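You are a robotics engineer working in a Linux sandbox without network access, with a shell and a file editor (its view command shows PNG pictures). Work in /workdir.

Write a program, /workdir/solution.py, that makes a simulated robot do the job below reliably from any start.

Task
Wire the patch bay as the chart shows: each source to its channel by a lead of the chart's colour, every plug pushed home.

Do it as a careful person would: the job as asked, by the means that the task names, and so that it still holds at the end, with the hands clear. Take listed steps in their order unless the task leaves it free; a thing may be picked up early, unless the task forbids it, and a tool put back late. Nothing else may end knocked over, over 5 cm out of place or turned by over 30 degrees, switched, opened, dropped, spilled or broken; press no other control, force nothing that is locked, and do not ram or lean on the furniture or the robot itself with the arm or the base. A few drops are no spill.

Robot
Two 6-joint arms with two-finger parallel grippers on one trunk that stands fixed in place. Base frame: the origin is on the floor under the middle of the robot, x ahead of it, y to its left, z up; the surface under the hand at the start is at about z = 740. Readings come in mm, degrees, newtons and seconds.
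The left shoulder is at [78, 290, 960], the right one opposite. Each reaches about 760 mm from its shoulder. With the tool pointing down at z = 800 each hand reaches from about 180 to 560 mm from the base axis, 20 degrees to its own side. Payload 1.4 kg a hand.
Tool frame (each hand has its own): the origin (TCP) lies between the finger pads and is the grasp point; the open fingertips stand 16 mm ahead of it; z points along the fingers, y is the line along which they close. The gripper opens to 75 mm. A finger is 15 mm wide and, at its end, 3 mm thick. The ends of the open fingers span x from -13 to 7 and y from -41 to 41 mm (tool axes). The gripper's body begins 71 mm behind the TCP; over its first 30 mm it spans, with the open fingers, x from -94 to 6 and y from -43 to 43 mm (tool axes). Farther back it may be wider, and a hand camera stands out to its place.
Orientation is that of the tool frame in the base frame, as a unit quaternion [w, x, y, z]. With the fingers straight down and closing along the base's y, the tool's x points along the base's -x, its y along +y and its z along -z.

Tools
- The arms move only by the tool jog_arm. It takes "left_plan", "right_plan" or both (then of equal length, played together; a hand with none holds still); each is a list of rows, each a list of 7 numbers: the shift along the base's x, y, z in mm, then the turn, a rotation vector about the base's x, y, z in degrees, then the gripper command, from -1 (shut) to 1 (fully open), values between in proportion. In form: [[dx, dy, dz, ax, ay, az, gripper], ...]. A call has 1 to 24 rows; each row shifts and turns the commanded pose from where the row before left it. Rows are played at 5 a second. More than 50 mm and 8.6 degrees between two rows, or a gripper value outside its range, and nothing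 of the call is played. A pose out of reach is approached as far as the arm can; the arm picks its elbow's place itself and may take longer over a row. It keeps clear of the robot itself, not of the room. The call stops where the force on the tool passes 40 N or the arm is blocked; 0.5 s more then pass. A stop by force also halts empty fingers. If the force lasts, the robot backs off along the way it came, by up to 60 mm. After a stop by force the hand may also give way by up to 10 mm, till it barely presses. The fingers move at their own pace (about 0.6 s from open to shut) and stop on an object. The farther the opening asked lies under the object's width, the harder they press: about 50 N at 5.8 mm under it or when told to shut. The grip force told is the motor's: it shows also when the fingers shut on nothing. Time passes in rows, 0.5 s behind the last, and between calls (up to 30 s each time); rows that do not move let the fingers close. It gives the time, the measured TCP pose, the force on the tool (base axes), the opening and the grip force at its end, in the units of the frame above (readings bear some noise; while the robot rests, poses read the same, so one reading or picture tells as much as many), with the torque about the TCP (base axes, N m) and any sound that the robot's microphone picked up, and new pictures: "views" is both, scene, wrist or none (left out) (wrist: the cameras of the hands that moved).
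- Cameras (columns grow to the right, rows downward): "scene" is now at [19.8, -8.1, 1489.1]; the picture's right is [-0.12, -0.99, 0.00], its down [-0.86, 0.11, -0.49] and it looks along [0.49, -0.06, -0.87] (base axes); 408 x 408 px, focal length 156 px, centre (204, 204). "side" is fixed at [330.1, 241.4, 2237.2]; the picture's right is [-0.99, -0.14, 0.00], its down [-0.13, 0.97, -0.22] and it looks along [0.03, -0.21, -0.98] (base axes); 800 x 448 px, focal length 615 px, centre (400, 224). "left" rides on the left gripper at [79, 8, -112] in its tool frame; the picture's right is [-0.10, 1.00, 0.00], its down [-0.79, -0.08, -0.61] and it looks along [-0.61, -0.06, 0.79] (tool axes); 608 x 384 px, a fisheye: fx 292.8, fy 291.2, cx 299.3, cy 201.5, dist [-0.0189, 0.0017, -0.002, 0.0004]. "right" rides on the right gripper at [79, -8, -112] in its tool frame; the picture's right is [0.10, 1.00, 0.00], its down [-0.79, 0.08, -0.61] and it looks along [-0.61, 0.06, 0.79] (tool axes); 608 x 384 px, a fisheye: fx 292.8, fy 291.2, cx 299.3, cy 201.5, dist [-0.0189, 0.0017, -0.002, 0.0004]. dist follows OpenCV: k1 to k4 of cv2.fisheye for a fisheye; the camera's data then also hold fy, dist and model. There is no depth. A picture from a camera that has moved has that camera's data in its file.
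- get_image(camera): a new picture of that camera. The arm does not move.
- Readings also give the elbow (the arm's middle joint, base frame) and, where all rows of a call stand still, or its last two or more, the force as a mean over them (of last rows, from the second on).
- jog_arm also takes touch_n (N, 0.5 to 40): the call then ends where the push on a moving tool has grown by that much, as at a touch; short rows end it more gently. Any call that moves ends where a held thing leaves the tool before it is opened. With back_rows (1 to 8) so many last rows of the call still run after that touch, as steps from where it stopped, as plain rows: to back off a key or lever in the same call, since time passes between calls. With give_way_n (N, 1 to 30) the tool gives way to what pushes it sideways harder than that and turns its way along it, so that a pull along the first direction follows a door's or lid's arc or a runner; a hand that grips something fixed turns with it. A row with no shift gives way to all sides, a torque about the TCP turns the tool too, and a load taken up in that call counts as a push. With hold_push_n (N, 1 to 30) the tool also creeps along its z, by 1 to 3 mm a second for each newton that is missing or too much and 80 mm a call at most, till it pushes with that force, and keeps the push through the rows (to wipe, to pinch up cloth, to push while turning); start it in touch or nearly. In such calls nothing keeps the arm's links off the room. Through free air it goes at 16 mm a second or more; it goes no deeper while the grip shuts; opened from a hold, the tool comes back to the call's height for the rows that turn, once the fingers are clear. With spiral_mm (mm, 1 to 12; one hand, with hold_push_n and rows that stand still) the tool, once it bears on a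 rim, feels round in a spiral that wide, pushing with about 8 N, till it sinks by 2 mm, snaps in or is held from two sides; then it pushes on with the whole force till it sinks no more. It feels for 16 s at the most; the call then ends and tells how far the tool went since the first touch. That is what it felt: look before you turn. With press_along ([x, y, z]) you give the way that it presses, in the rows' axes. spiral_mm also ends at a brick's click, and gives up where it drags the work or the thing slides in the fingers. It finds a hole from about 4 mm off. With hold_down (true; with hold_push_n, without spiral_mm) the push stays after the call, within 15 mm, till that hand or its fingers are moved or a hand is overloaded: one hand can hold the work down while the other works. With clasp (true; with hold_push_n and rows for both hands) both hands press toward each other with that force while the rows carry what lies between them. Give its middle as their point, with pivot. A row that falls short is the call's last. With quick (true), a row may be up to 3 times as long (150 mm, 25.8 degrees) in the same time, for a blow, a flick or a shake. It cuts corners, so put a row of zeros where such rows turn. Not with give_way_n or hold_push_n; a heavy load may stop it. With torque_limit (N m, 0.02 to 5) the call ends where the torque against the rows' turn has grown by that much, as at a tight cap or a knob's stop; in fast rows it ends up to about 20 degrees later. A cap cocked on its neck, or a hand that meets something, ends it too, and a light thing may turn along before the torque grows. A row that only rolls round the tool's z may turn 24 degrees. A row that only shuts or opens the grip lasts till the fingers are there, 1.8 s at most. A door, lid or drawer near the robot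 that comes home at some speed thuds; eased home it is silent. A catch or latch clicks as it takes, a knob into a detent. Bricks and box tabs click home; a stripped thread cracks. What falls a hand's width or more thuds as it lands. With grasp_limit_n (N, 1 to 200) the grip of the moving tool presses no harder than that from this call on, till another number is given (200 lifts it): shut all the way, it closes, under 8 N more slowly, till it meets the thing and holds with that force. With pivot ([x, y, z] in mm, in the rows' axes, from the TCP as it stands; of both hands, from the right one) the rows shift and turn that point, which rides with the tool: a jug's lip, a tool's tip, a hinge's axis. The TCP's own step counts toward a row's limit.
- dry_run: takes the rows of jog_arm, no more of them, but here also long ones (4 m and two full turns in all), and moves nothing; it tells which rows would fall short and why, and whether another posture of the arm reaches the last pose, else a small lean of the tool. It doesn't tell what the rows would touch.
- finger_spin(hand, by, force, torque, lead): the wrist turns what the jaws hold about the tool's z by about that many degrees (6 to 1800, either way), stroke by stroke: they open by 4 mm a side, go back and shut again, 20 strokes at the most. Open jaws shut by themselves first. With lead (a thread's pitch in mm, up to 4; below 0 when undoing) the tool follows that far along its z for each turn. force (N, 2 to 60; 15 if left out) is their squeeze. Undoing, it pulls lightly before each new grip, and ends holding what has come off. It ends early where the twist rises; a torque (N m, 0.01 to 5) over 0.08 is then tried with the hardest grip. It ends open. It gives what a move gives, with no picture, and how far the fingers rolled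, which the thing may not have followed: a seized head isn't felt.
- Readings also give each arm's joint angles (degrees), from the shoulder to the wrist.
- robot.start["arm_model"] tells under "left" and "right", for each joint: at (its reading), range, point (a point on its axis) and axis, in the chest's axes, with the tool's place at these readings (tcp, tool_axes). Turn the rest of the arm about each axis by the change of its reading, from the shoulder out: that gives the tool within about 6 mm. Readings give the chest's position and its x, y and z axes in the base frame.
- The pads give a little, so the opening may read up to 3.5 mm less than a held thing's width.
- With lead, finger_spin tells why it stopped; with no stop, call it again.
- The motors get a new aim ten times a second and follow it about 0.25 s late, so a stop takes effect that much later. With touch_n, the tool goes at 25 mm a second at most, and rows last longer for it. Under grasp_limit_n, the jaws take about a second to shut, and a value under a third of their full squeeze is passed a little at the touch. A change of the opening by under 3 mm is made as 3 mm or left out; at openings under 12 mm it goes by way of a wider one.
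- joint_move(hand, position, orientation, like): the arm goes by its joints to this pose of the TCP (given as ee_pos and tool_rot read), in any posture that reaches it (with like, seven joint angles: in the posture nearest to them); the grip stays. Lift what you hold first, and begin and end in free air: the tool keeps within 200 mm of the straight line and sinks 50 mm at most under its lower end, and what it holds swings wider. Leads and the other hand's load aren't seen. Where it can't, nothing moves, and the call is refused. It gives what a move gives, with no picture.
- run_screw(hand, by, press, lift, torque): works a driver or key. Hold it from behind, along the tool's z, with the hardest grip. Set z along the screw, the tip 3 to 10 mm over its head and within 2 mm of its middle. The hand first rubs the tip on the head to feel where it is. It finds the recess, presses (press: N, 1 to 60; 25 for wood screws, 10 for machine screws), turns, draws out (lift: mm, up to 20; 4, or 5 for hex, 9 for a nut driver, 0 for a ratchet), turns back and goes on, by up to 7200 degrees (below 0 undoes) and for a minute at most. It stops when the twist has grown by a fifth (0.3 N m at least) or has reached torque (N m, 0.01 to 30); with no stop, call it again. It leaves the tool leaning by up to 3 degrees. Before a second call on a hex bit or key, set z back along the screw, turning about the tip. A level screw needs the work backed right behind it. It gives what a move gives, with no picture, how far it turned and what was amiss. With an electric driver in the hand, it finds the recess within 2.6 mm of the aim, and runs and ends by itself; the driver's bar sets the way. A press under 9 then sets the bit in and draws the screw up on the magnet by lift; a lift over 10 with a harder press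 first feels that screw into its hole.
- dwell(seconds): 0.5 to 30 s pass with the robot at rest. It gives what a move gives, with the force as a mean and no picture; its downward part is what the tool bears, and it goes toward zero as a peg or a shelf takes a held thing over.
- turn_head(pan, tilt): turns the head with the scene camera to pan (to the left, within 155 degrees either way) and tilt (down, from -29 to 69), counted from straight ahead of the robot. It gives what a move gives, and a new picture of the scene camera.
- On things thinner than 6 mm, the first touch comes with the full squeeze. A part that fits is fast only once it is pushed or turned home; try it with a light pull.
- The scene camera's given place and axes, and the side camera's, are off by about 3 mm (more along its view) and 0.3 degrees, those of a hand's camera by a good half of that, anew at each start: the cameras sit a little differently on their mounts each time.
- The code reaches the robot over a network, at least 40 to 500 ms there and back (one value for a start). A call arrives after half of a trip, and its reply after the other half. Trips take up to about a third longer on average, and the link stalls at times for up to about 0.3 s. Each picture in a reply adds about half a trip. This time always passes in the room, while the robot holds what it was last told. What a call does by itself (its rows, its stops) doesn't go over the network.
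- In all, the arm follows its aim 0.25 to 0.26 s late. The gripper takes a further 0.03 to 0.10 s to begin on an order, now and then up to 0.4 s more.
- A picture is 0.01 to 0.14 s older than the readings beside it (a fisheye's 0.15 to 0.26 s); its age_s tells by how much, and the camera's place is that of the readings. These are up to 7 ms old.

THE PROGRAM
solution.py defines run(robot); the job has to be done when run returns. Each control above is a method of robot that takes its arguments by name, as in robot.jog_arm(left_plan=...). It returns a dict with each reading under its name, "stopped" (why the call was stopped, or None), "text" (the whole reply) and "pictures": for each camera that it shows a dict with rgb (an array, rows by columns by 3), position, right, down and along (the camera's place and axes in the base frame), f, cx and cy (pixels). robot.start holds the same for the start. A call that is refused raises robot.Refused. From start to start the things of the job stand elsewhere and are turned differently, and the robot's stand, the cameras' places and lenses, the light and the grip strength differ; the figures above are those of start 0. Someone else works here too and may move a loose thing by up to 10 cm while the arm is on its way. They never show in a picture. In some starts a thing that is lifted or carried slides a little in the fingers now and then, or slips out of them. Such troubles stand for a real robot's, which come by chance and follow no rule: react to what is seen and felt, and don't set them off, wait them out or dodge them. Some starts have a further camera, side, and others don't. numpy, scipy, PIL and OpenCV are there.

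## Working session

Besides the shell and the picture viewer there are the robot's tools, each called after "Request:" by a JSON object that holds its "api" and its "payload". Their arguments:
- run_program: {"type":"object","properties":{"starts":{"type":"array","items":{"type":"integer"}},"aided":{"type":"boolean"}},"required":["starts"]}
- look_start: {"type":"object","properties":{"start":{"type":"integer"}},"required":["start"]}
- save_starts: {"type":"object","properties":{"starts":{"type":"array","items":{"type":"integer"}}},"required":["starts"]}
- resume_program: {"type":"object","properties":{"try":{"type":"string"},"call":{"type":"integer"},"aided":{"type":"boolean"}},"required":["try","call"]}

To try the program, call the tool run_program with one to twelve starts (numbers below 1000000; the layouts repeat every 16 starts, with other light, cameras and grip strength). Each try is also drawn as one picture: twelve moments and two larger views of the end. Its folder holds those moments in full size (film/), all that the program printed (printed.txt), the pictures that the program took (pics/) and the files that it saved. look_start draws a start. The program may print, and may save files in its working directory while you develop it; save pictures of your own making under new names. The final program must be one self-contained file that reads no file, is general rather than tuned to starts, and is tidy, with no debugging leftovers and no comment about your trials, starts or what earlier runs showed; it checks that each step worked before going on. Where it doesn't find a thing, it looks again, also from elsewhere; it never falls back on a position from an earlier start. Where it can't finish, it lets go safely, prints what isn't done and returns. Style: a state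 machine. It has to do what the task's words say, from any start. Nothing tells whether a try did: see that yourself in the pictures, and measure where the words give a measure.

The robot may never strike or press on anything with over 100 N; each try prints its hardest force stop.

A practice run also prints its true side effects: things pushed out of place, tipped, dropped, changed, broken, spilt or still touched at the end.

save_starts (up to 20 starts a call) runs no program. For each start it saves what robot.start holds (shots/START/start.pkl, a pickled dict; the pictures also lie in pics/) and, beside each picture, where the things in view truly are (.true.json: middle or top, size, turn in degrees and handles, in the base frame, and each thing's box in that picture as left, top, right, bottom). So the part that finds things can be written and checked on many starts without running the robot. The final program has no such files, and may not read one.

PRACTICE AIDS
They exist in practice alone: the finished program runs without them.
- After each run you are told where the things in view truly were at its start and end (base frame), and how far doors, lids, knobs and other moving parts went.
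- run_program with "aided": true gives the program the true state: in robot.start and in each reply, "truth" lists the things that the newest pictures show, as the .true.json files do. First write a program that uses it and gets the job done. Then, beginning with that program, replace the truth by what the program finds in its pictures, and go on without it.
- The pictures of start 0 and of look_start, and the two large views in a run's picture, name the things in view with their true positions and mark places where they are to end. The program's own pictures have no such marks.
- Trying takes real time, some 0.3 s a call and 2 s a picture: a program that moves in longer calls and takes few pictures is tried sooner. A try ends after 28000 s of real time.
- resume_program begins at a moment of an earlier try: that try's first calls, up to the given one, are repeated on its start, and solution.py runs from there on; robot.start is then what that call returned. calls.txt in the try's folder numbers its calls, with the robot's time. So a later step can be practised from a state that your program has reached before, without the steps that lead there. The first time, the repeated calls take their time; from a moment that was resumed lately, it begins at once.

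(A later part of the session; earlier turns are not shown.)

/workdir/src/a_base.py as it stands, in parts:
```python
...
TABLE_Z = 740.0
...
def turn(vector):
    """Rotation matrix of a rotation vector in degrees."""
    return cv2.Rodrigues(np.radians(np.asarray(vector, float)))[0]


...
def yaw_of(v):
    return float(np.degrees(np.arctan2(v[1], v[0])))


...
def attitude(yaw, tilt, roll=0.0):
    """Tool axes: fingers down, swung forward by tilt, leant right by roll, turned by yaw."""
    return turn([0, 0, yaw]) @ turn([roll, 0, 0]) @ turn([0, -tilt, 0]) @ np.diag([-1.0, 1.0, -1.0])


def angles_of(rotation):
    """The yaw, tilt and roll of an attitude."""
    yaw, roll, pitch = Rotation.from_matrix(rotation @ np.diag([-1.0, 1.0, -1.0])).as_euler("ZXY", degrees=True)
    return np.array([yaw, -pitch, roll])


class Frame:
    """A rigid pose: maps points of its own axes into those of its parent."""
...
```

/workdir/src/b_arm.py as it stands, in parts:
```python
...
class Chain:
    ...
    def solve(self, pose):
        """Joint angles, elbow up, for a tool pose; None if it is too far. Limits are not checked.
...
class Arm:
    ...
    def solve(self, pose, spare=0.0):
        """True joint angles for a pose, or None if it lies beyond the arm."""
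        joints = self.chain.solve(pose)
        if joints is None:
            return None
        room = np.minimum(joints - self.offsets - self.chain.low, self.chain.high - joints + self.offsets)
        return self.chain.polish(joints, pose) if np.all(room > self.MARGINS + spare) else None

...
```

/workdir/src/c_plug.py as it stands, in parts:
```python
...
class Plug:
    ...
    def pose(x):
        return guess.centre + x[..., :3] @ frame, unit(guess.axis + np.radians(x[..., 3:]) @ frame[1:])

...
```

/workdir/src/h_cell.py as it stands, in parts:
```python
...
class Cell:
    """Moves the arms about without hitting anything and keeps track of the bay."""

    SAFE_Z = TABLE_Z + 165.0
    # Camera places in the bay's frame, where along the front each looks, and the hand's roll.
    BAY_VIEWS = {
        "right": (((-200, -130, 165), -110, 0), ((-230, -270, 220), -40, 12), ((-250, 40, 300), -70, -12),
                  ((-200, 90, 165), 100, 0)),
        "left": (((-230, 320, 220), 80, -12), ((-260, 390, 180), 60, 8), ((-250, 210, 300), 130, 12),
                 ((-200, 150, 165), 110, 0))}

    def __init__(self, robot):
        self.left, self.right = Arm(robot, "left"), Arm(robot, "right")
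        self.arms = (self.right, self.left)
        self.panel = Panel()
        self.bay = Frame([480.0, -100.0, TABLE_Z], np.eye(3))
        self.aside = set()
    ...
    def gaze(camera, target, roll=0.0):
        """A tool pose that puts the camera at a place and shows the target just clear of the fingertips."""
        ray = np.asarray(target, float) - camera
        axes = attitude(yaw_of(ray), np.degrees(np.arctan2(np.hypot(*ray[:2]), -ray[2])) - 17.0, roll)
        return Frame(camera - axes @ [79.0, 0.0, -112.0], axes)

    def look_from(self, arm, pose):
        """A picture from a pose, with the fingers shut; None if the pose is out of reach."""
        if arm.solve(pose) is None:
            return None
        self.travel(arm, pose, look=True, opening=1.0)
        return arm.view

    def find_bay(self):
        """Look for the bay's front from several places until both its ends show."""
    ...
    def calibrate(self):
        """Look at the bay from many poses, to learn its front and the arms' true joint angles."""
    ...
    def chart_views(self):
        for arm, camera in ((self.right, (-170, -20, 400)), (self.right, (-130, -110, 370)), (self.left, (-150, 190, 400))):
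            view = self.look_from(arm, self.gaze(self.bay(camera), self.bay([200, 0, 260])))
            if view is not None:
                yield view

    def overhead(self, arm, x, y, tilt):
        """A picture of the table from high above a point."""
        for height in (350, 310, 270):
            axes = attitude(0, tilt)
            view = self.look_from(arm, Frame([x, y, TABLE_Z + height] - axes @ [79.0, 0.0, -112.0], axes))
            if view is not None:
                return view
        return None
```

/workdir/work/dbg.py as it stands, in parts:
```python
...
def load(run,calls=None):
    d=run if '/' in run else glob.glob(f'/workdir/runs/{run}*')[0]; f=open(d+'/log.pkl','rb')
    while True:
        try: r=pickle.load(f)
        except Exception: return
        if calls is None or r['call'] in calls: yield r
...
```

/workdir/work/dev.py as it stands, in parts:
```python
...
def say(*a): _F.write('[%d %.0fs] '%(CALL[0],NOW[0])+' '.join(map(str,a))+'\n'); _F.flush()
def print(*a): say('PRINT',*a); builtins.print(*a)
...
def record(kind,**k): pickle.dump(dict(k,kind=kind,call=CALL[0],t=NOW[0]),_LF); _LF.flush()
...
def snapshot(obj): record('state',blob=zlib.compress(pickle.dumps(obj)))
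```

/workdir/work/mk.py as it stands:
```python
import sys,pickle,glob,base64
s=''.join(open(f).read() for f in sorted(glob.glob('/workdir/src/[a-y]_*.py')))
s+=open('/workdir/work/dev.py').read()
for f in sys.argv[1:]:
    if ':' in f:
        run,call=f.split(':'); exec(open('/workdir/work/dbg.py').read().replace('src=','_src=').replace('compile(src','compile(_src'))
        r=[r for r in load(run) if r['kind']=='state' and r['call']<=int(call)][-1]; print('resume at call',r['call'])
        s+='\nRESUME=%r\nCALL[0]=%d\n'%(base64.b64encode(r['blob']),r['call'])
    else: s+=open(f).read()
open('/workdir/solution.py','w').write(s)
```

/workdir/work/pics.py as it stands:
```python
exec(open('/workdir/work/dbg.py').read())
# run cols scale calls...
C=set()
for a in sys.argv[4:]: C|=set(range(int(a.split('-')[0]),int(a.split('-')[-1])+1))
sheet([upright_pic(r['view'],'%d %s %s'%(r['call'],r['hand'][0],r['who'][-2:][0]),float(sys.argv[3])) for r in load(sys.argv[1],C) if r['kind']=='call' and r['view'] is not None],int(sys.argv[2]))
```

```bash
cd /workdir && cat > work/t14.py <<'EOF'
exec(open('/workdir/work/dbg.py').read())
class R: pass
r=R(); r.start=pickle.load(open('/workdir/shots/0/start.pkl','rb'))
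c=Cell(r)
def ck(arm,pose,name):
    j=arm.chain.solve(pose); print(name,arm.hand,pose.origin,angles_of(pose.axes),j,'OK' if arm.solve(pose) is not None else 'NO')
for a in c.arms:
    print(a.chain.points, a.chain.low,a.chain.high)
    for z in (960,1000,1020):
      for t in (0,15,30):
        ck(a,Frame([290,a.side*500,z],attitude(a.side*20,t)),'rest')
for t in (-15,0,12,25):
  for h in (350,310,270):
    for x,y in ((350,-180),(350,-430),(430,-480)):
        ax=attitude(0,t); ck(c.right,Frame([x,y,TABLE_Z+h]-ax@[79,0,-112],ax),'ov %d %d'%(t,h))
for arm, y, z in ((c.right, -130, 980), (c.right, -250, 1020), (c.left, 60, 1000), (c.right, -60, 900)):
    ck(arm,c.gaze(np.array([215.0, y, z]), [480, y, TABLE_Z + 40]),'find')
for b in ((455,-70,8),(505,-200,-8),(480,-130,0)):
    c.bay=Frame([b[0],b[1],740],turn([0,0,b[2]]))
    for arm in c.arms:
        for camera, along, roll in c.BAY_VIEWS[arm.hand]:
            ck(arm,c.gaze(c.bay(camera), c.bay([0, along, 50]), roll),'bay')
    for arm, camera in ((c.right, (-170, -20, 400)), (c.right, (-130, -110, 370)), (c.left, (-150, 190, 400))):
        ck(arm,c.gaze(c.bay(camera), c.bay([200, 0, 260])),'chart')
EOF
python3 work/t14.py; cat runs/009*/printed.txt | tail -20; ls runs
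```

```text
[[  60.22 -300.08  918.9 ]
 [  77.52 -290.07  959.8 ]
 [ 132.3  -258.35 1216.1 ]
 [ 349.65 -132.56 1239.2 ]
 [ 383.85 -112.75 1165.2 ]
 [ 349.45 -132.26 1129.9 ]] [-148.  -88.    2.  -88.    2. -118.] [173. 118. 175.  88. 178. 118.]
rest right [ 290. -500.  960.] [-20.  -0.   0.] [-38.42  16.31  90.37  73.32  90.   -18.4 ] OK
rest right [ 290. -500.  960.] [-20.  15.   0.] [-41.07   3.19 105.02  57.76  84.67 -20.39] OK
rest right [ 290. -500.  960.] [-20.  30.   0.] [-44.56  -9.13 119.47  41.95  78.02 -21.57] OK
rest right [ 290. -500. 1000.] [-20.  -0.   0.] [-38.42  16.58  80.92  82.5   90.   -18.4 ] OK
rest right [ 290. -500. 1000.] [-20.  15.   0.] [-41.07   3.21  95.9   66.85  84.67 -20.39] OK
rest right [ 290. -500. 1000.] [-20.  30.   0.] [-44.56  -9.44 110.63  51.11  78.02 -21.57] OK
rest right [ 290. -500. 1020.] [-20.  -0.   0.] [-38.42  17.3   75.38  87.33  90.   -18.4 ] NO
rest right [ 290. -500. 1020.] [-20.  15.   0.] [-41.07   3.74  90.76  71.47  84.67 -20.39] OK
rest right [ 290. -500. 1020.] [-20.  30.   0.] [-44.56  -9.08 105.76  55.61  78.02 -21.57] OK
[[  59.98  299.92  918.9 ]
 [  77.58  290.33  959.8 ]
 [ 123.39  265.45 1218.6 ]
 [ 344.24  145.44 1238.9 ]
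 [ 378.85  126.65 1164.9 ]
 [ 343.94  145.24 1129.6 ]] [-148.  -88.    2.  -88.    2. -118.] [173. 118. 175.  88. 178. 118.]
rest left [290. 500. 960.] [20. -0.  0.] [-38.39  16.36  90.31  73.32  90.   -18.4 ] OK
rest left [290. 500. 960.] [20. 15.  0.] [-41.04   3.24 104.97  57.75  84.67 -20.39] OK
rest left [290. 500. 960.] [20. 30.  0.] [-44.52  -9.08 119.43  41.93  78.02 -21.57] OK
rest left [ 290.  500. 1000.] [20. -0.  0.] [-38.39  16.63  80.86  82.51  90.   -18.4 ] OK
rest left [ 290.  500. 1000.] [20. 15.  0.] [-41.04   3.25  95.86  66.84  84.67 -20.39] OK
rest left [ 290.  500. 1000.] [20. 30.  0.] [-44.52  -9.39 110.59  51.09  78.02 -21.57] OK
rest left [ 290.  500. 1020.] [20. -0.  0.] [-38.39  17.35  75.31  87.33  90.   -18.4 ] NO
rest left [ 290.  500. 1020.] [20. 15.  0.] [-41.04   3.79  90.71  71.46  84.67 -20.39] OK
rest left [ 290.  500. 1020.] [20. 30.  0.] [-44.52  -9.03 105.72  55.59  78.02 -21.57] OK
ov -15 350 right [ 397.32 -180.    961.37] [ -0. -15.   0.] [15.85 45.56 49.62 99.28 85.94 15.35] NO
ov -15 350 right [ 397.32 -430.    961.37] [ -0. -15.   0.] [-17.1   46.56  47.84  99.97  94.36 -16.53] NO
ov -15 350 right [ 477.32 -480.    961.37] [ -0. -15.   0.] None NO
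ov -15 310 right [ 397.32 -180.    921.37] [ -0. -15.   0.] [15.85 44.7  60.22 89.53 85.94 15.35] NO
ov -15 310 right [ 397.32 -430.    921.37] [ -0. -15.   0.] [-17.1   45.52  58.8   90.05  94.36 -16.53] NO
ov -15 310 right [ 477.32 -480.    921.37] [ -0. -15.   0.] None NO
ov -15 270 right [ 397.32 -180.    881.37] [ -0. -15.   0.] [15.85 45.76 67.52 81.18 85.94 15.35] OK
ov -15 270 right [ 397.32 -430.    881.37] [ -0. -15.   0.] [-17.1   46.48  66.24  81.65  94.36 -16.53] OK
ov -15 270 right [ 477.32 -480.    881.37] [ -0. -15.   0.] None NO
ov 0 350 right [ 429. -180.  978.] [-0. -0.  0.] [16.21 38.09 54.06 87.85 90.   16.23] NO
ov 0 350 right [ 429. -430.  978.] [-0. -0.  0.] [-17.48  39.04  52.47  88.49  90.   -17.46] NO
ov 0 350 right [ 509. -480.  978.] [-0. -0.  0.] None NO
ov 0 310 right [ 429. -180.  938.] [-0. -0.  0.] [16.21 36.71 65.49 77.81 90.   16.23] OK
ov 0 310 right [ 429. -430.  938.] [-0. -0.  0.] [-17.48  37.5   64.19  78.31  90.   -17.46] OK
ov 0 310 right [ 509. -480.  938.] [-0. -0.  0.] None NO
ov 0 270 right [ 429. -180.  898.] [-0. -0.  0.] [16.21 37.23 73.75 69.03 90.   16.23] OK
ov 0 270 right [ 429. -430.  898.] [-0. -0.  0.] [-17.48  37.94  72.58  69.49  90.   -17.46] OK
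ov 0 270 right [ 509. -480.  898.] [-0. -0.  0.] None NO
ov 12 350 right [ 450.56 -180.    996.87] [-0. 12.  0.] [16.74 30.9  60.28 77.32 93.44 16.42] OK
ov 12 350 right [ 450.56 -430.    996.87] [-0. 12.  0.] [-18.05  31.8   58.87  77.9   86.31 -17.66] OK
ov 12 350 right [ 530.56 -480.    996.87] [-0. 12.  0.] None NO
ov 12 310 right [ 450.56 -180.    956.87] [-0. 12.  0.] [16.74 29.45 71.68 67.36 93.44 16.42] OK
ov 12 310 right [ 450.56 -430.    956.87] [-0. 12.  0.] [-18.05  30.24  70.49  67.86  86.31 -17.66] OK
ov 12 310 right [ 530.56 -480.    956.87] [-0. 12.  0.] None NO
ov 12 270 right [ 450.56 -180.    916.87] [-0. 12.  0.] [16.74 29.77 80.31 58.43 93.44 16.42] OK
ov 12 270 right [ 450.56 -430.    916.87] [-0. 12.  0.] [-18.05  30.49  79.2   58.89  86.31 -17.66] OK
ov 12 270 right [ 530.56 -480.    916.87] [-0. 12.  0.] None NO
ov 25 350 right [ 468.93 -180.   1021.88] [-0. 25.  0.] [17.6  22.43 68.73 64.88 97.35 16.06] OK
ov 25 350 right [ 468.93 -430.   1021.88] [-0. 25.  0.] [-18.96  23.29  67.49  65.43  82.11 -17.28] OK
ov 25 350 right [ 548.93 -480.   1021.88] [-0. 25.  0.] None NO
ov 25 310 right [ 468.93 -180.    981.88] [-0. 25.  0.] [17.6  21.09 79.78 55.17 97.35 16.06] OK
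ov 25 310 right [ 468.93 -430.    981.88] [-0. 25.  0.] [-18.96  21.87  78.68  55.66  82.11 -17.28] OK
ov 25 310 right [ 548.93 -480.    981.88] [-0. 25.  0.] [-21.44  53.65  26.04  76.85  81.12 -19.57] OK
ov 25 270 right [ 468.93 -180.    941.88] [-0. 25.  0.] [17.6  21.35 88.52 46.17 97.35 16.06] OK
ov 25 270 right [ 468.93 -430.    941.88] [-0. 25.  0.] [-18.96  22.08  87.48  46.64  82.11 -17.28] OK
ov 25 270 right [ 548.93 -480.    941.88] [-0. 25.  0.] [-21.44  47.27  47.32  61.95  81.12 -19.57] OK
find right [ 344.71 -130.    935.73] [-0.   35.96  0.  ] [ 37.38  -4.61 122.75  31.91 110.9   31.76] OK
find right [ 340.24 -250.    964.32] [-0.   30.83  0.  ] [ 12.14 -15.54 123.98  41.3   96.2   10.48] OK
find left [342.52  60.   949.76] [-0.  33.3  0. ] [ 46.48   6.91 106.34  42.4  113.46  41.34] OK
find right [351.27 -60.   885.28] [-0.   48.64  0.  ] [ 50.86   7.05 128.66   8.67 125.61  39.09] OK
bay right [ 405.48 -194.75  877.49] [13.71 43.22  0.  ] [ 17.91  -0.08 137.83  -0.89  92.88   3.08] OK
bay right [ 342.48 -258.59  938.11] [53.   45.41 12.  ] [-10.47  -5.17 124.66  45.24  45.39 -52.12] OK
bay right [ 318.94 -110.37  984.89] [-15.75  30.53 -12.  ] [ 46.51   9.92  93.68  71.14 122.21  57.48] OK
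bay right [376.24  16.58 877.28] [10.86 43.13  0.  ] [ 51.93  21.39 109.87  13.52 116.7   32.47] OK
bay left [286.37 127.64 939.29] [-38.22  45.91 -12.  ] [ 28.   -26.68 144.21  17.44  74.34   1.39] OK
bay left [241.99 184.99 922.38] [-43.77  55.81   8.  ] [ 29.59 -61.57 163.74  21.95  82.71 -14.56] NO
bay left [302.29  94.26 982.48] [-9.74 29.4  12.  ] [ 50.21   2.01 103.45  57.82 117.15  33.23] OK
bay left [370.29  42.94 878.34] [-3.31 43.58  0.  ] [ 47.95  13.16 120.7   12.01 118.97  35.56] OK
chart right [ 423.81  -87.12 1134.02] [11.09 52.3   0.  ] [ 36.46   3.18  78.39  48.98 109.83  16.18] OK
chart right [ 464.29 -136.01 1111.55] [26.43 55.45  0.  ] [20.59 -0.25 90.15 34.8  85.2  -3.31] OK
chart left [ 408.37   49.3  1137.2 ] [-20.5   53.63   0.  ] [ 40.73   3.02  78.98  46.12 106.16  12.32] OK
bay right [ 423.02 -306.26  877.49] [-2.29 43.22  0.  ] [ -0.61   0.29 137.48  -0.97  91.16   1.24] OK
bay right [ 344.85 -350.27  938.11] [37.   45.41 12.  ] [-28.66  -3.   122.49  47.34  44.85 -55.11] OK
bay right [ 363.08 -201.3   984.89] [-31.75  30.53 -12.  ] [ 28.45   8.58  95.27  69.59 122.    55.05] OK
bay right [453.16 -95.06 877.28] [-5.14 43.13  0.  ] [ 34.25  20.23 111.64  12.23 115.72  30.95] OK
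bay left [397.38  36.47 939.29] [-54.22  45.91 -12.  ] [ 29.23  10.46 111.83  16.79  64.23 -10.15] OK
bay left [370.52 103.82 922.38] [-59.77  55.81   8.  ] [ 24.36  -7.87 141.36  -5.77  65.44 -27.47] OK
bay left [403.48  -0.01 982.48] [-25.74  29.4   12.  ] [ 47.2   27.9   71.43  56.03 110.37  13.79] OK
bay left [454.7  -68.08 878.34] [-19.31  43.58   0.  ] [ 47.12  37.22  86.06  16.61 108.75  20.9 ] OK
chart right [ 470.3  -207.86 1134.02] [-4.91 52.3   0.  ] [ 18.29   2.54  79.18  48.35 108.18  14.7 ] OK
chart right [ 495.74 -266.01 1111.55] [10.43 55.45  0.  ] [ 2.41  0.02 89.85 34.95 83.41 -4.55] OK
chart left [ 493.06  -72.47 1137.2 ] [-36.5   53.63   0.  ] None NO
bay right [ 413.6  -246.64  877.49] [ 5.71 43.22  0.  ] [  9.44  -0.87 138.62  -0.91  92.57   2.74] OK
bay right [ 342.33 -301.1   938.11] [45.   45.41 12.  ] [-19.3   -5.44 124.83  46.11  45.18 -53.23] OK
bay right [ 339.65 -151.04  984.89] [-23.75  30.53 -12.  ] [ 38.47   8.98  94.78  70.95 122.21  57.43] OK
bay right [414.06 -33.3  877.28] [ 2.86 43.13  0.  ] [ 43.95  20.57 111.04  13.19 116.71  32.49] OK
bay left [340.51  89.19 939.29] [-46.22  45.91 -12.  ] [ 27.49  -7.94 131.1   13.88  68.42  -5.07] OK
bay left [304.55 152.15 922.38] [-51.77  55.81   8.  ] [ 23.67 -32.19 156.56   1.61  71.29 -22.75] OK
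bay left [351.64  53.91 982.48] [-17.74  29.4   12.  ] [ 47.96  12.89  91.53  54.22 113.8   22.49] OK
bay left [411.83  -6.37 878.34] [-11.31  43.58   0.  ] [ 47.    23.77 106.8   11.71 113.71  27.48] OK
chart right [ 446.73 -142.61 1134.02] [ 3.09 52.3   0.  ] [ 28.28   2.25  79.37  48.88 109.69  16.06] OK
chart right [ 480.02 -196.66 1111.55] [18.43 55.45  0.  ] [12.22 -1.05 90.93 34.83 84.9  -3.52] OK
chart left [ 450.43   -5.38 1137.2 ] [-28.5   53.63   0.  ] [40.67 17.91 61.31 47.77 99.76  7.28] OK
  File "solution.py", line 825, in run
    c=Cell(robot); c.find_bay(); say('bay',c.bay.origin,yaw_of(c.bay.axes[:,0]))
                   ~~~~~~~~~~^^
  File "solution.py", line 748, in find_bay
    view = self.look_from(arm, self.gaze(np.array([215.0, y, z]), [480, y, TABLE_Z + 40]))
  File "solution.py", line 742, in look_from
    self.travel(arm, pose, look=True, opening=1.0)
    ~~~~~~~~~~~^^^^^^^^^^^^^^^^^^^^^^^^^^^^^^^^^^^
  File "solution.py", line 714, in travel
    self.step_aside(self.other(arm))
    ~~~~~~~~~~~~~~~^^^^^^^^^^^^^^^^^
  File "solution.py", line 728, in step_aside
    self.travel(arm, Frame([290, arm.side * 500, 1020], attitude(arm.side * 20, 0)), alone=False, rest=0)
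    ~~~~~~~~~~~^^^^^^^^^^^^^^^^^^^^^^^^^^^^^^^^^^^^^^^^^^^^^^^^^^^^^^^^^^^^^^^^^^^^^^^^^^^^^^^^^^^^^^^^^^
  File "solution.py", line 724, in travel
    arm.move(*stops, pose, **options)
    ~~~~~~~~^^^^^^^^^^^^^^^^^^^^^^^^^
  File "solution.py", line 395, in move
    raise Setback(f"the {self.hand} arm can't reach {np.round(poses[-1].origin)}")
sol.Setback: the left arm can't reach [ 290.  500. 1020.]
002_start0
003_start0
003_start11
003_start6
004_start0
005_start0
006_start0
007_start0
008_start0
009_start0
009_start6
```

View /workdir/work/o0.png

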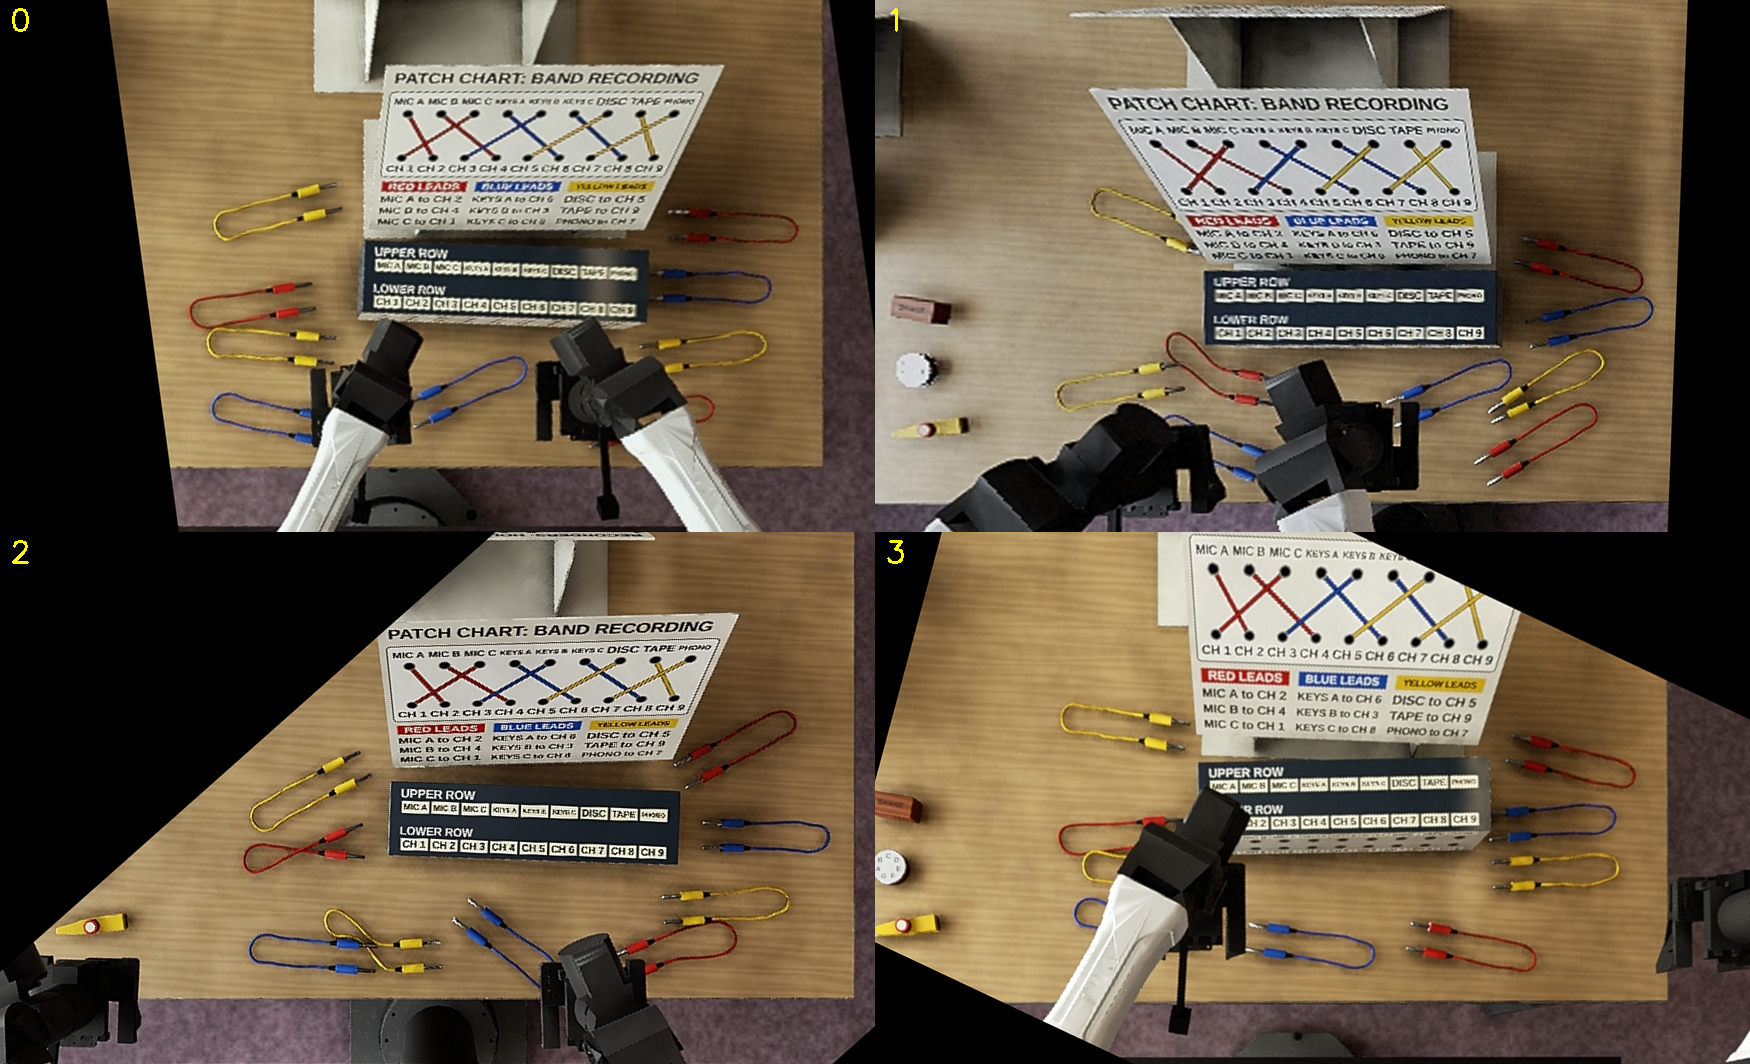

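View /workdir/start0/pics/000_scene.png

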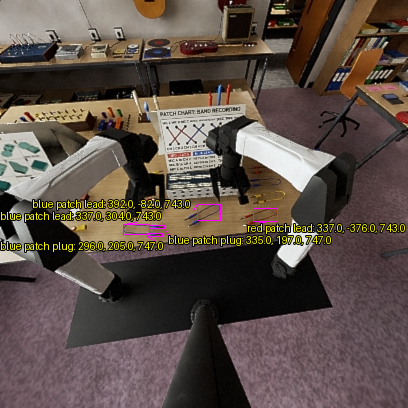

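```bash
cd /workdir && python3 - <<'EOF'
p='src/h_cell.py'; s=open(p).read()
s=s.replace("Frame([290, arm.side * 500, 1020], attitude(arm.side * 20, 0))","Frame([300, arm.side * 480, 1010], attitude(arm.side * 15, 15))")
i=s.index("    def overhead(")
s=s[:i]+'''    def overhead(self, arm, x, y, height=310.0):
        """A picture of the table round a point, as steeply from above as the arm allows."""
        for tilt in range(-10, 41, 5):
            axes = attitude(0, tilt)
            camera = np.array([x - height * np.tan(np.radians(tilt + 15)), y, TABLE_Z + height])
            view = self.look_from(arm, Frame(camera - axes @ [79.0, 0.0, -112.0], axes))
            if view is not None:
                return view
        return None
'''
s=s.replace("((-260, 390, 180), 60, 8)","((-230, 370, 180), 60, 8)")
open(p,'w').write(s)
EOF
cat > work/e8.py <<'EOF'
def run(robot):
    c=Cell(robot); c.find_bay(); say('bay',c.bay.origin,yaw_of(c.bay.axes[:,0]))
    m=c.calibrate(); say('cal',c.bay.origin,yaw_of(c.bay.axes[:,0]),m,c.right.offsets,c.left.offsets)
    fx,cy=c.bay.origin[:2]; V=[]
    for x,y in ((360,max(cy+130,20)),(380,cy+360),(560,cy+380)): V.append(c.overhead(c.left,x,y))
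    C=[v for v,_ in zip(c.chart_views(),range(2))]
    for x,y in ((360,cy-60),(380,cy-320),(560,cy-350)): V.append(c.overhead(c.right,x,y))
    record('survey',views=V,chart=C); snapshot(c)
EOF
python3 work/mk.py work/e8.py
cat > work/t15.py <<'EOF'
exec(open('/workdir/work/dbg.py').read())
class R: pass
r=R(); r.start=pickle.load(open('/workdir/shots/0/start.pkl','rb'))
c=Cell(r)
def lf(arm,pose):
    if arm.solve(pose) is None: return None
    print(arm.hand,pose.origin,angles_of(pose.axes),arm.solve(pose)); return 1
c.look_from=lf
for a in c.arms: lf(a,Frame([300, a.side * 480, 1010], attitude(a.side * 15, 15)))
for cy in (-70,-200):
    for x,y in ((360,max(cy+130,20)),(380,cy+360),(560,cy+380)): print(c.overhead(c.left,x,y))
    for x,y in ((360,cy-60),(380,cy-320),(560,cy-350)): print(c.overhead(c.right,x,y))
EOF
python3 work/t15.py
```

```text
right [ 300. -480. 1010.] [-15.  15.   0.] [-36.93   2.4   94.46  69.18  84.46 -21.23]
left [ 300.  480. 1010.] [15. 15.  0.] [-36.9    2.45  94.41  69.17  84.46 -21.24]
left [374.28  60.   931.54] [-0. -5.  0.] [32.8  41.99 59.23 82.98 87.3  32.68]
1
left [411.23 290.   925.98] [ -0. -10.   0.] [ 1.36 38.52 67.82 83.65 89.77  1.33]
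1
left [512.69 310.   953.42] [-0. 10.  0.] [-1.21 45.3  46.52 78.18 89.79 -1.21]
1
right [ 374.28 -130.    931.54] [-0. -5.  0.] [24.53 32.92 74.08 77.55 87.93 24.47]
1
right [ 394.28 -390.    931.54] [-0. -5.  0.] [-12.92  31.34  76.55  76.99  91.12 -12.85]
1
right [ 486.32 -420.    962.26] [-0. 15.  0.] [-15.75  35.53  61.09  68.92  85.98 -15.22]
1
left [355.94  20.   938.  ] [-0. -0.  0.] [39.49 39.69 60.57 79.73 90.   39.48]
1
left [394.28 160.   931.54] [-0. -5.  0.] [19.64 34.84 71.04 78.82 88.33 19.55]
1
left [486.32 180.   962.26] [-0. 15.  0.] [15.75 35.58 61.02 68.93 94.03 15.23]
1
right [ 391.23 -260.    925.98] [ -0. -10.   0.] [ 5.66 33.83 75.41 80.72 89.02  5.6 ]
1
right [ 375.94 -520.    938.  ] [-0. -0.  0.] [-31.45  34.47  69.08  76.45  90.   -31.43]
1
right [ 455.48 -550.    971.77] [-0. 20.  0.] [-33.36  38.85  53.82  70.43  79.16 -31.72]
1
```

Request:
{"api": "run_program", "payload": {"starts": [0,6]}}

```text
start 0: the program ran to its end; ended at 79 s after 23 calls; force stops 0; side effects: none; picture: runs/010_start0/film.png
truly, at the start (base frame, mm): red patch lead middle [504.0, 341.0, 743.0]; red patch plug middle [540.0, 241.0, 747.0], turned 129.0 degrees; red patch plug middle [501.0, 234.0, 747.0], turned 145.0 degrees; red patch lead middle [337.0, -376.0, 743.0]; red patch plug middle [333.0, -269.0, 747.0], turned 132.0 degrees; red patch plug middle [294.0, -278.0, 747.0], turned 159.0 degrees; red patch lead middle [636.0, -510.0, 743.0]; red patch plug middle [659.0, -406.0, 747.0], turned 117.0 degrees; red patch plug middle [620.0, -404.0, 747.0], turned 144.0 degrees; blue patch lead middle [337.0, 304.0, 743.0]; blue patch plug middle [335.0, 197.0, 747.0], turned 0.0 degrees; blue patch plug middle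 [296.0, 205.0, 747.0], turned 110.0 degrees; blue patch lead middle [541.0, -471.0, 743.0]; blue patch plug middle [562.0, -367.0, 747.0], turned 15.0 degrees; blue patch plug middle [522.0, -366.0, 747.0], turned 108.0 degrees; blue patch lead middle [392.0, -82.0, 743.0]
truly, at the end (base frame, mm): red patch lead middle [504.0, 341.0, 743.0]; red patch plug middle [540.0, 241.0, 747.0], turned 129.0 degrees; red patch plug middle [501.0, 234.0, 747.0], turned 145.0 degrees; red patch lead middle [337.0, -376.0, 743.0]; red patch plug middle [333.0, -269.0, 747.0], turned 132.0 degrees; red patch plug middle [294.0, -278.0, 747.0], turned 159.0 degrees; red patch lead middle [636.0, -510.0, 743.0]; red patch plug middle [659.0, -406.0, 747.0], turned 117.0 degrees; red patch plug middle [620.0, -404.0, 747.0], turned 144.0 degrees; blue patch lead middle [337.0, 304.0, 743.0]; blue patch plug middle [335.0, 197.0, 747.0], turned 0.0 degrees; blue patch plug middle [296.0, 205.0, 747.0], turned 110.0 degrees; blue patch lead middle [541.0, -471.0, 743.0]; blue patch plug middle [562.0, -367.0, 747.0], turned 15.0 degrees; blue patch plug middle [522.0, -366.0, 747.0], turned 108.0 degrees; blue patch lead middle [392.0, -82.0, 743.0]

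start 6: the program ran to its end; ended at 69 s after 20 calls; force stops 0; side effects: none; picture: runs/010_start6/film.png
truly, at the start (base frame, mm): red patch lead middle [575.0, 193.0, 743.0]; red patch plug middle [595.0, 88.0, 747.0], turned 130.0 degrees; red patch plug middle [555.0, 88.0, 747.0], turned 128.0 degrees; red patch lead middle [440.0, -463.0, 743.0]; red patch plug middle [433.0, -354.0, 747.0], turned 34.0 degrees; red patch plug middle [395.0, -368.0, 747.0], turned -175.0 degrees; red patch lead middle [634.0, -577.0, 745.0]; red patch plug middle [704.0, -496.0, 747.0], turned 148.0 degrees; red patch plug middle [684.0, -486.0, 747.0], turned 142.0 degrees; blue patch lead middle [380.0, 142.0, 743.0]; blue patch plug middle [412.0, 40.0, 747.0], turned 18.0 degrees; blue patch plug middle [372.0, 35.0, 747.0], turned 128.0 degrees; blue patch lead middle [579.0, -607.0, 745.0]; blue patch plug middle [593.0, -505.0, 747.0], turned 5.0 degrees; blue patch plug middle [559.0, -499.0, 747.0], turned 1.0 degrees; blue patch lead middle [457.0, -175.0, 743.0]
truly, at the end (base frame, mm): red patch lead middle [575.0, 193.0, 743.0]; red patch plug middle [595.0, 88.0, 747.0], turned 130.0 degrees; red patch plug middle [555.0, 88.0, 747.0], turned 128.0 degrees; red patch lead middle [440.0, -463.0, 743.0]; red patch plug middle [433.0, -354.0, 747.0], turned 34.0 degrees; red patch plug middle [395.0, -368.0, 747.0], turned -175.0 degrees; red patch lead middle [634.0, -577.0, 745.0]; red patch plug middle [704.0, -496.0, 747.0], turned 148.0 degrees; red patch plug middle [684.0, -486.0, 747.0], turned 142.0 degrees; blue patch lead middle [380.0, 142.0, 743.0]; blue patch plug middle [412.0, 40.0, 747.0], turned 18.0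 degrees; blue patch plug middle [372.0, 35.0, 747.0], turned 128.0 degrees; blue patch lead middle [579.0, -607.0, 745.0]; blue patch plug middle [593.0, -505.0, 747.0], turned 5.0 degrees; blue patch plug middle [559.0, -499.0, 747.0], turned 1.0 degrees; blue patch lead middle [457.0, -175.0, 743.0]
```

```bash
cd /workdir && cut -c1-220 runs/010_start0/out.txt; grep -E "cal |bay " runs/010_start6/out.txt | cut -c1-250 | grep -v PIC; python3 work/pics.py 010_start0 4 0.75 1-30; python3 -c "
import json
for s in (0,6):
    for t in json.load(open('/workdir/shots/%d/pics/000_scene.true.json'%s)) if False else []: print(t)
"; ls shots/0 shots/0/pics
```

```text
[1 3s]   l travel/step_aside/travel/move [ 300.5  481.1 1008.1] [15.4 14.7  0.1] lag [-0.5  0.7 -0.9 -0.6 -0.9 -0.9] F [-2.2, -3.2, -2.0] w 75.1   
[2 6s]   r find_bay/look_from/travel/move [ 343.2 -129.6  935.6] [ 0.5 36.1 -0.1] lag [ 0.3 -0.8  0.5 -0.7  0.6 -0.4] F [3.17, 1.84, 1.17] w 0.0 PIC  
[2 6s] bay [475.8 -68.  740. ] -1.4634376868926466
[3 9s]   r calibrate/look_from/travel/move [ 405.5 -184.2  873.7] [ 4.4 43.   0.1] lag [-0.2  0.8  0.3 -0.2 -0.3 -0.5] F [-0.41, 0.92, 2.43] w 0.0 PIC  
[4 13s]   r calibrate/look_from/travel/move [ 333.  -236.4  934.4] [43.4 44.8 12.3] lag [-0.4  0.5 -1.   0.8 -0.8 -0.4] F [-3.46, 2.69, -1.32] w 0.0 PIC  
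[5 17s]   r calibrate/look_from/travel/move [333.1 -85.5 983.3] [-24.9  30.3 -12.3] lag [ 0.4  1.1 -1.3  0.9  0.8  0.7] F [-2.11, -4.65, -2.13] w 0.0 PIC  
[6 21s]   r calibrate/look_from/travel/move [411.6  28.9 875.5] [ 1.6 43.1 -0.2] lag [-0.4  1.2  0.2 -0.3 -0.6 -0.4] F [-0.76, 0.73, 1.85] w 0.0 PIC  
[7 25s]   r travel/step_aside/travel/move [ 299.  -480.1 1007.6] [-15.3  14.9  -0.1] lag [-0.5  1.3 -1.6  1.3 -0.9 -0.8] F [-3.3, 3.5, -2.7] w 0.0   
[8 29s]   l calibrate/look_from/travel/move [341.8 154.5 936.2] [-47.7  45.8 -12.2] lag [ 0.5  0.7  0.5 -0.3 -0.6  0.6] F [0.15, 1.28, 2.04] w 0.0 PIC  
[9 32s]   l calibrate/look_from/travel/move [334.5 197.2 920.8] [-54.6  54.5   8.2] lag [-0.3 -0.7  1.  -1.1 -0.7 -0.6] F [2.68, -1.13, 1.15] w 0.0 PIC  
[10 35s]   l calibrate/look_from/travel/move [350.9 119.  980. ] [-19.7  28.9  12. ] lag [ 0.4  0.9 -1.1  0.8  0.9  0.8] F [-2.42, 3.45, -2.44] w 0.0 PIC  
[11 38s]   l calibrate/look_from/travel/move [409.1  56.5 875.5] [-13.1  43.    0.1] lag [ 0.3  0.7  1.  -1.   0.8  0.6] F [0.49, 0.29, 1.9] w 0.0 PIC  
[11 38s] cal [466.5 -89.1 740. ] -3.2213330702931446 [1.9 5.1 7.1 3.7 1.  3.7 6.2 2.4] [ 0.1 -1.3  2.   1.6  1.5  1.3] [-0.6 -0.7  1.7  1.2 -2.3  1.5]
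[12 42s]   l overhead/look_from/travel/move [355.   41.8 938.4] [ 0.2 -0.3 -0.1] lag [-0.3  1.3 -1.1  0.7 -0.4  0.5] F [-6.1, 3.73, -2.05] w 0.0 PIC  
[13 45s]   l overhead/look_from/travel/move [409.5 275.  926.8] [  0.6 -10.1   0.2] lag [-0.1  1.5 -1.4  0.8  0.5 -0.7] F [-7.01, 0.48, -1.72] w 0.0 PIC  
[14 48s]   l overhead/look_from/travel/move [511.1 292.1 954.4] [-0.   9.8  0.3] lag [-0.5  1.4 -1.1  0.6  0.4 -0.5] F [-8.03, -0.17, -2.51] w 0.0 PIC  
[15 51s]   l travel/step_aside/travel/move [ 298.1  479.2 1011.3] [15.4 14.6 -0.2] lag [-0.4 -1.1 -0.6  0.3 -0.7 -0.8] F [0.9, -0.4, -2.7] w 0.0   
[16 55s]   r chart_views/look_from/travel/move [ 432.9  -98.  1131.4] [ 0.3 52.4  0.1] lag [-0.6  1.3 -1.9 -0.1 -0.5 -0.5] F [-3.91, -2.42, -3.68] w 0.0 PIC  
[17 58s]   r chart_views/look_from/travel/move [ 463.7 -155.  1106.3] [15.3 54.9 -0. ] lag [-0.5  0.7 -1.4 -0.5 -0.6 -0.6] F [-3.82, -0.17, -3.22] w 0.0 PIC  
[18 61s]   r travel/step_aside/travel/move [ 299.1 -479.7 1007.1] [-15.2  14.5  -0.1] lag [-0.6  1.  -1.4  1.1  0.4 -0.8] F [-2.1, 3.9, -3.0] w 0.0   
[19 65s]   l chart_views/look_from/travel/move [ 443.3   36.4 1135.2] [-32.2  53.2  -0.6] lag [-0.3  1.  -1.   0.7 -0.1 -0.7] F [-4.71, 2.04, -4.71] w 0.0 PIC  
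[20 70s]   l travel/step_aside/travel/move [ 298.   479.7 1008. ] [15.1 14.2 -0.3] lag [-0.3  0.7 -0.9  0.4  0.6 -0.5] F [-3.2, -4.3, -3.2] w 0.0   
[21 73s]   r overhead/look_from/travel/move [ 389.8 -148.1  926.7] [ 0.  -9.8  0.1] lag [ 0.3  1.6 -1.4  1.1 -0.6  0.5] F [-6.5, -2.96, -1.07] w 0.0 PIC  
[22 76s]   r overhead/look_from/travel/move [ 392.6 -410.3  931.3] [ 0.4 -5.3  0.1] lag [-0.3  1.1 -1.1  0.7  0.7 -0.3] F [-5.63, 2.68, -1.77] w 0.0 PIC  
[23 79s]   r overhead/look_from/travel/move [ 484.9 -437.5  962.6] [-0. 15.  0.] lag [ 0.4  1.6 -1.7  1.   0.6  0.5] F [-7.14, 1.9, -2.68] w 0.0 PIC  
[2 6s] bay [ 503.8 -176.4  740. ] 3.831327493086775
[11 40s] cal [ 500.9 -200.1  740. ] 2.784329058458913 [1.6 2.9 5.7 3.9 4.6 0.9 5.3 1.4] [-0.5 -0.9  1.3  1.2  1.8 -1.4] [ 0.9  0.2 -0.3 -0.7 -0.7 -3.3]
shots/0:
pics
start.pkl

shots/0/pics:
000_left.json
000_left.png
000_left.true.json
000_right.json
000_right.png
000_right.true.json
000_scene.json
000_scene.png
000_scene.true.json
000_side.json
000_side.png
000_side.true.json
```

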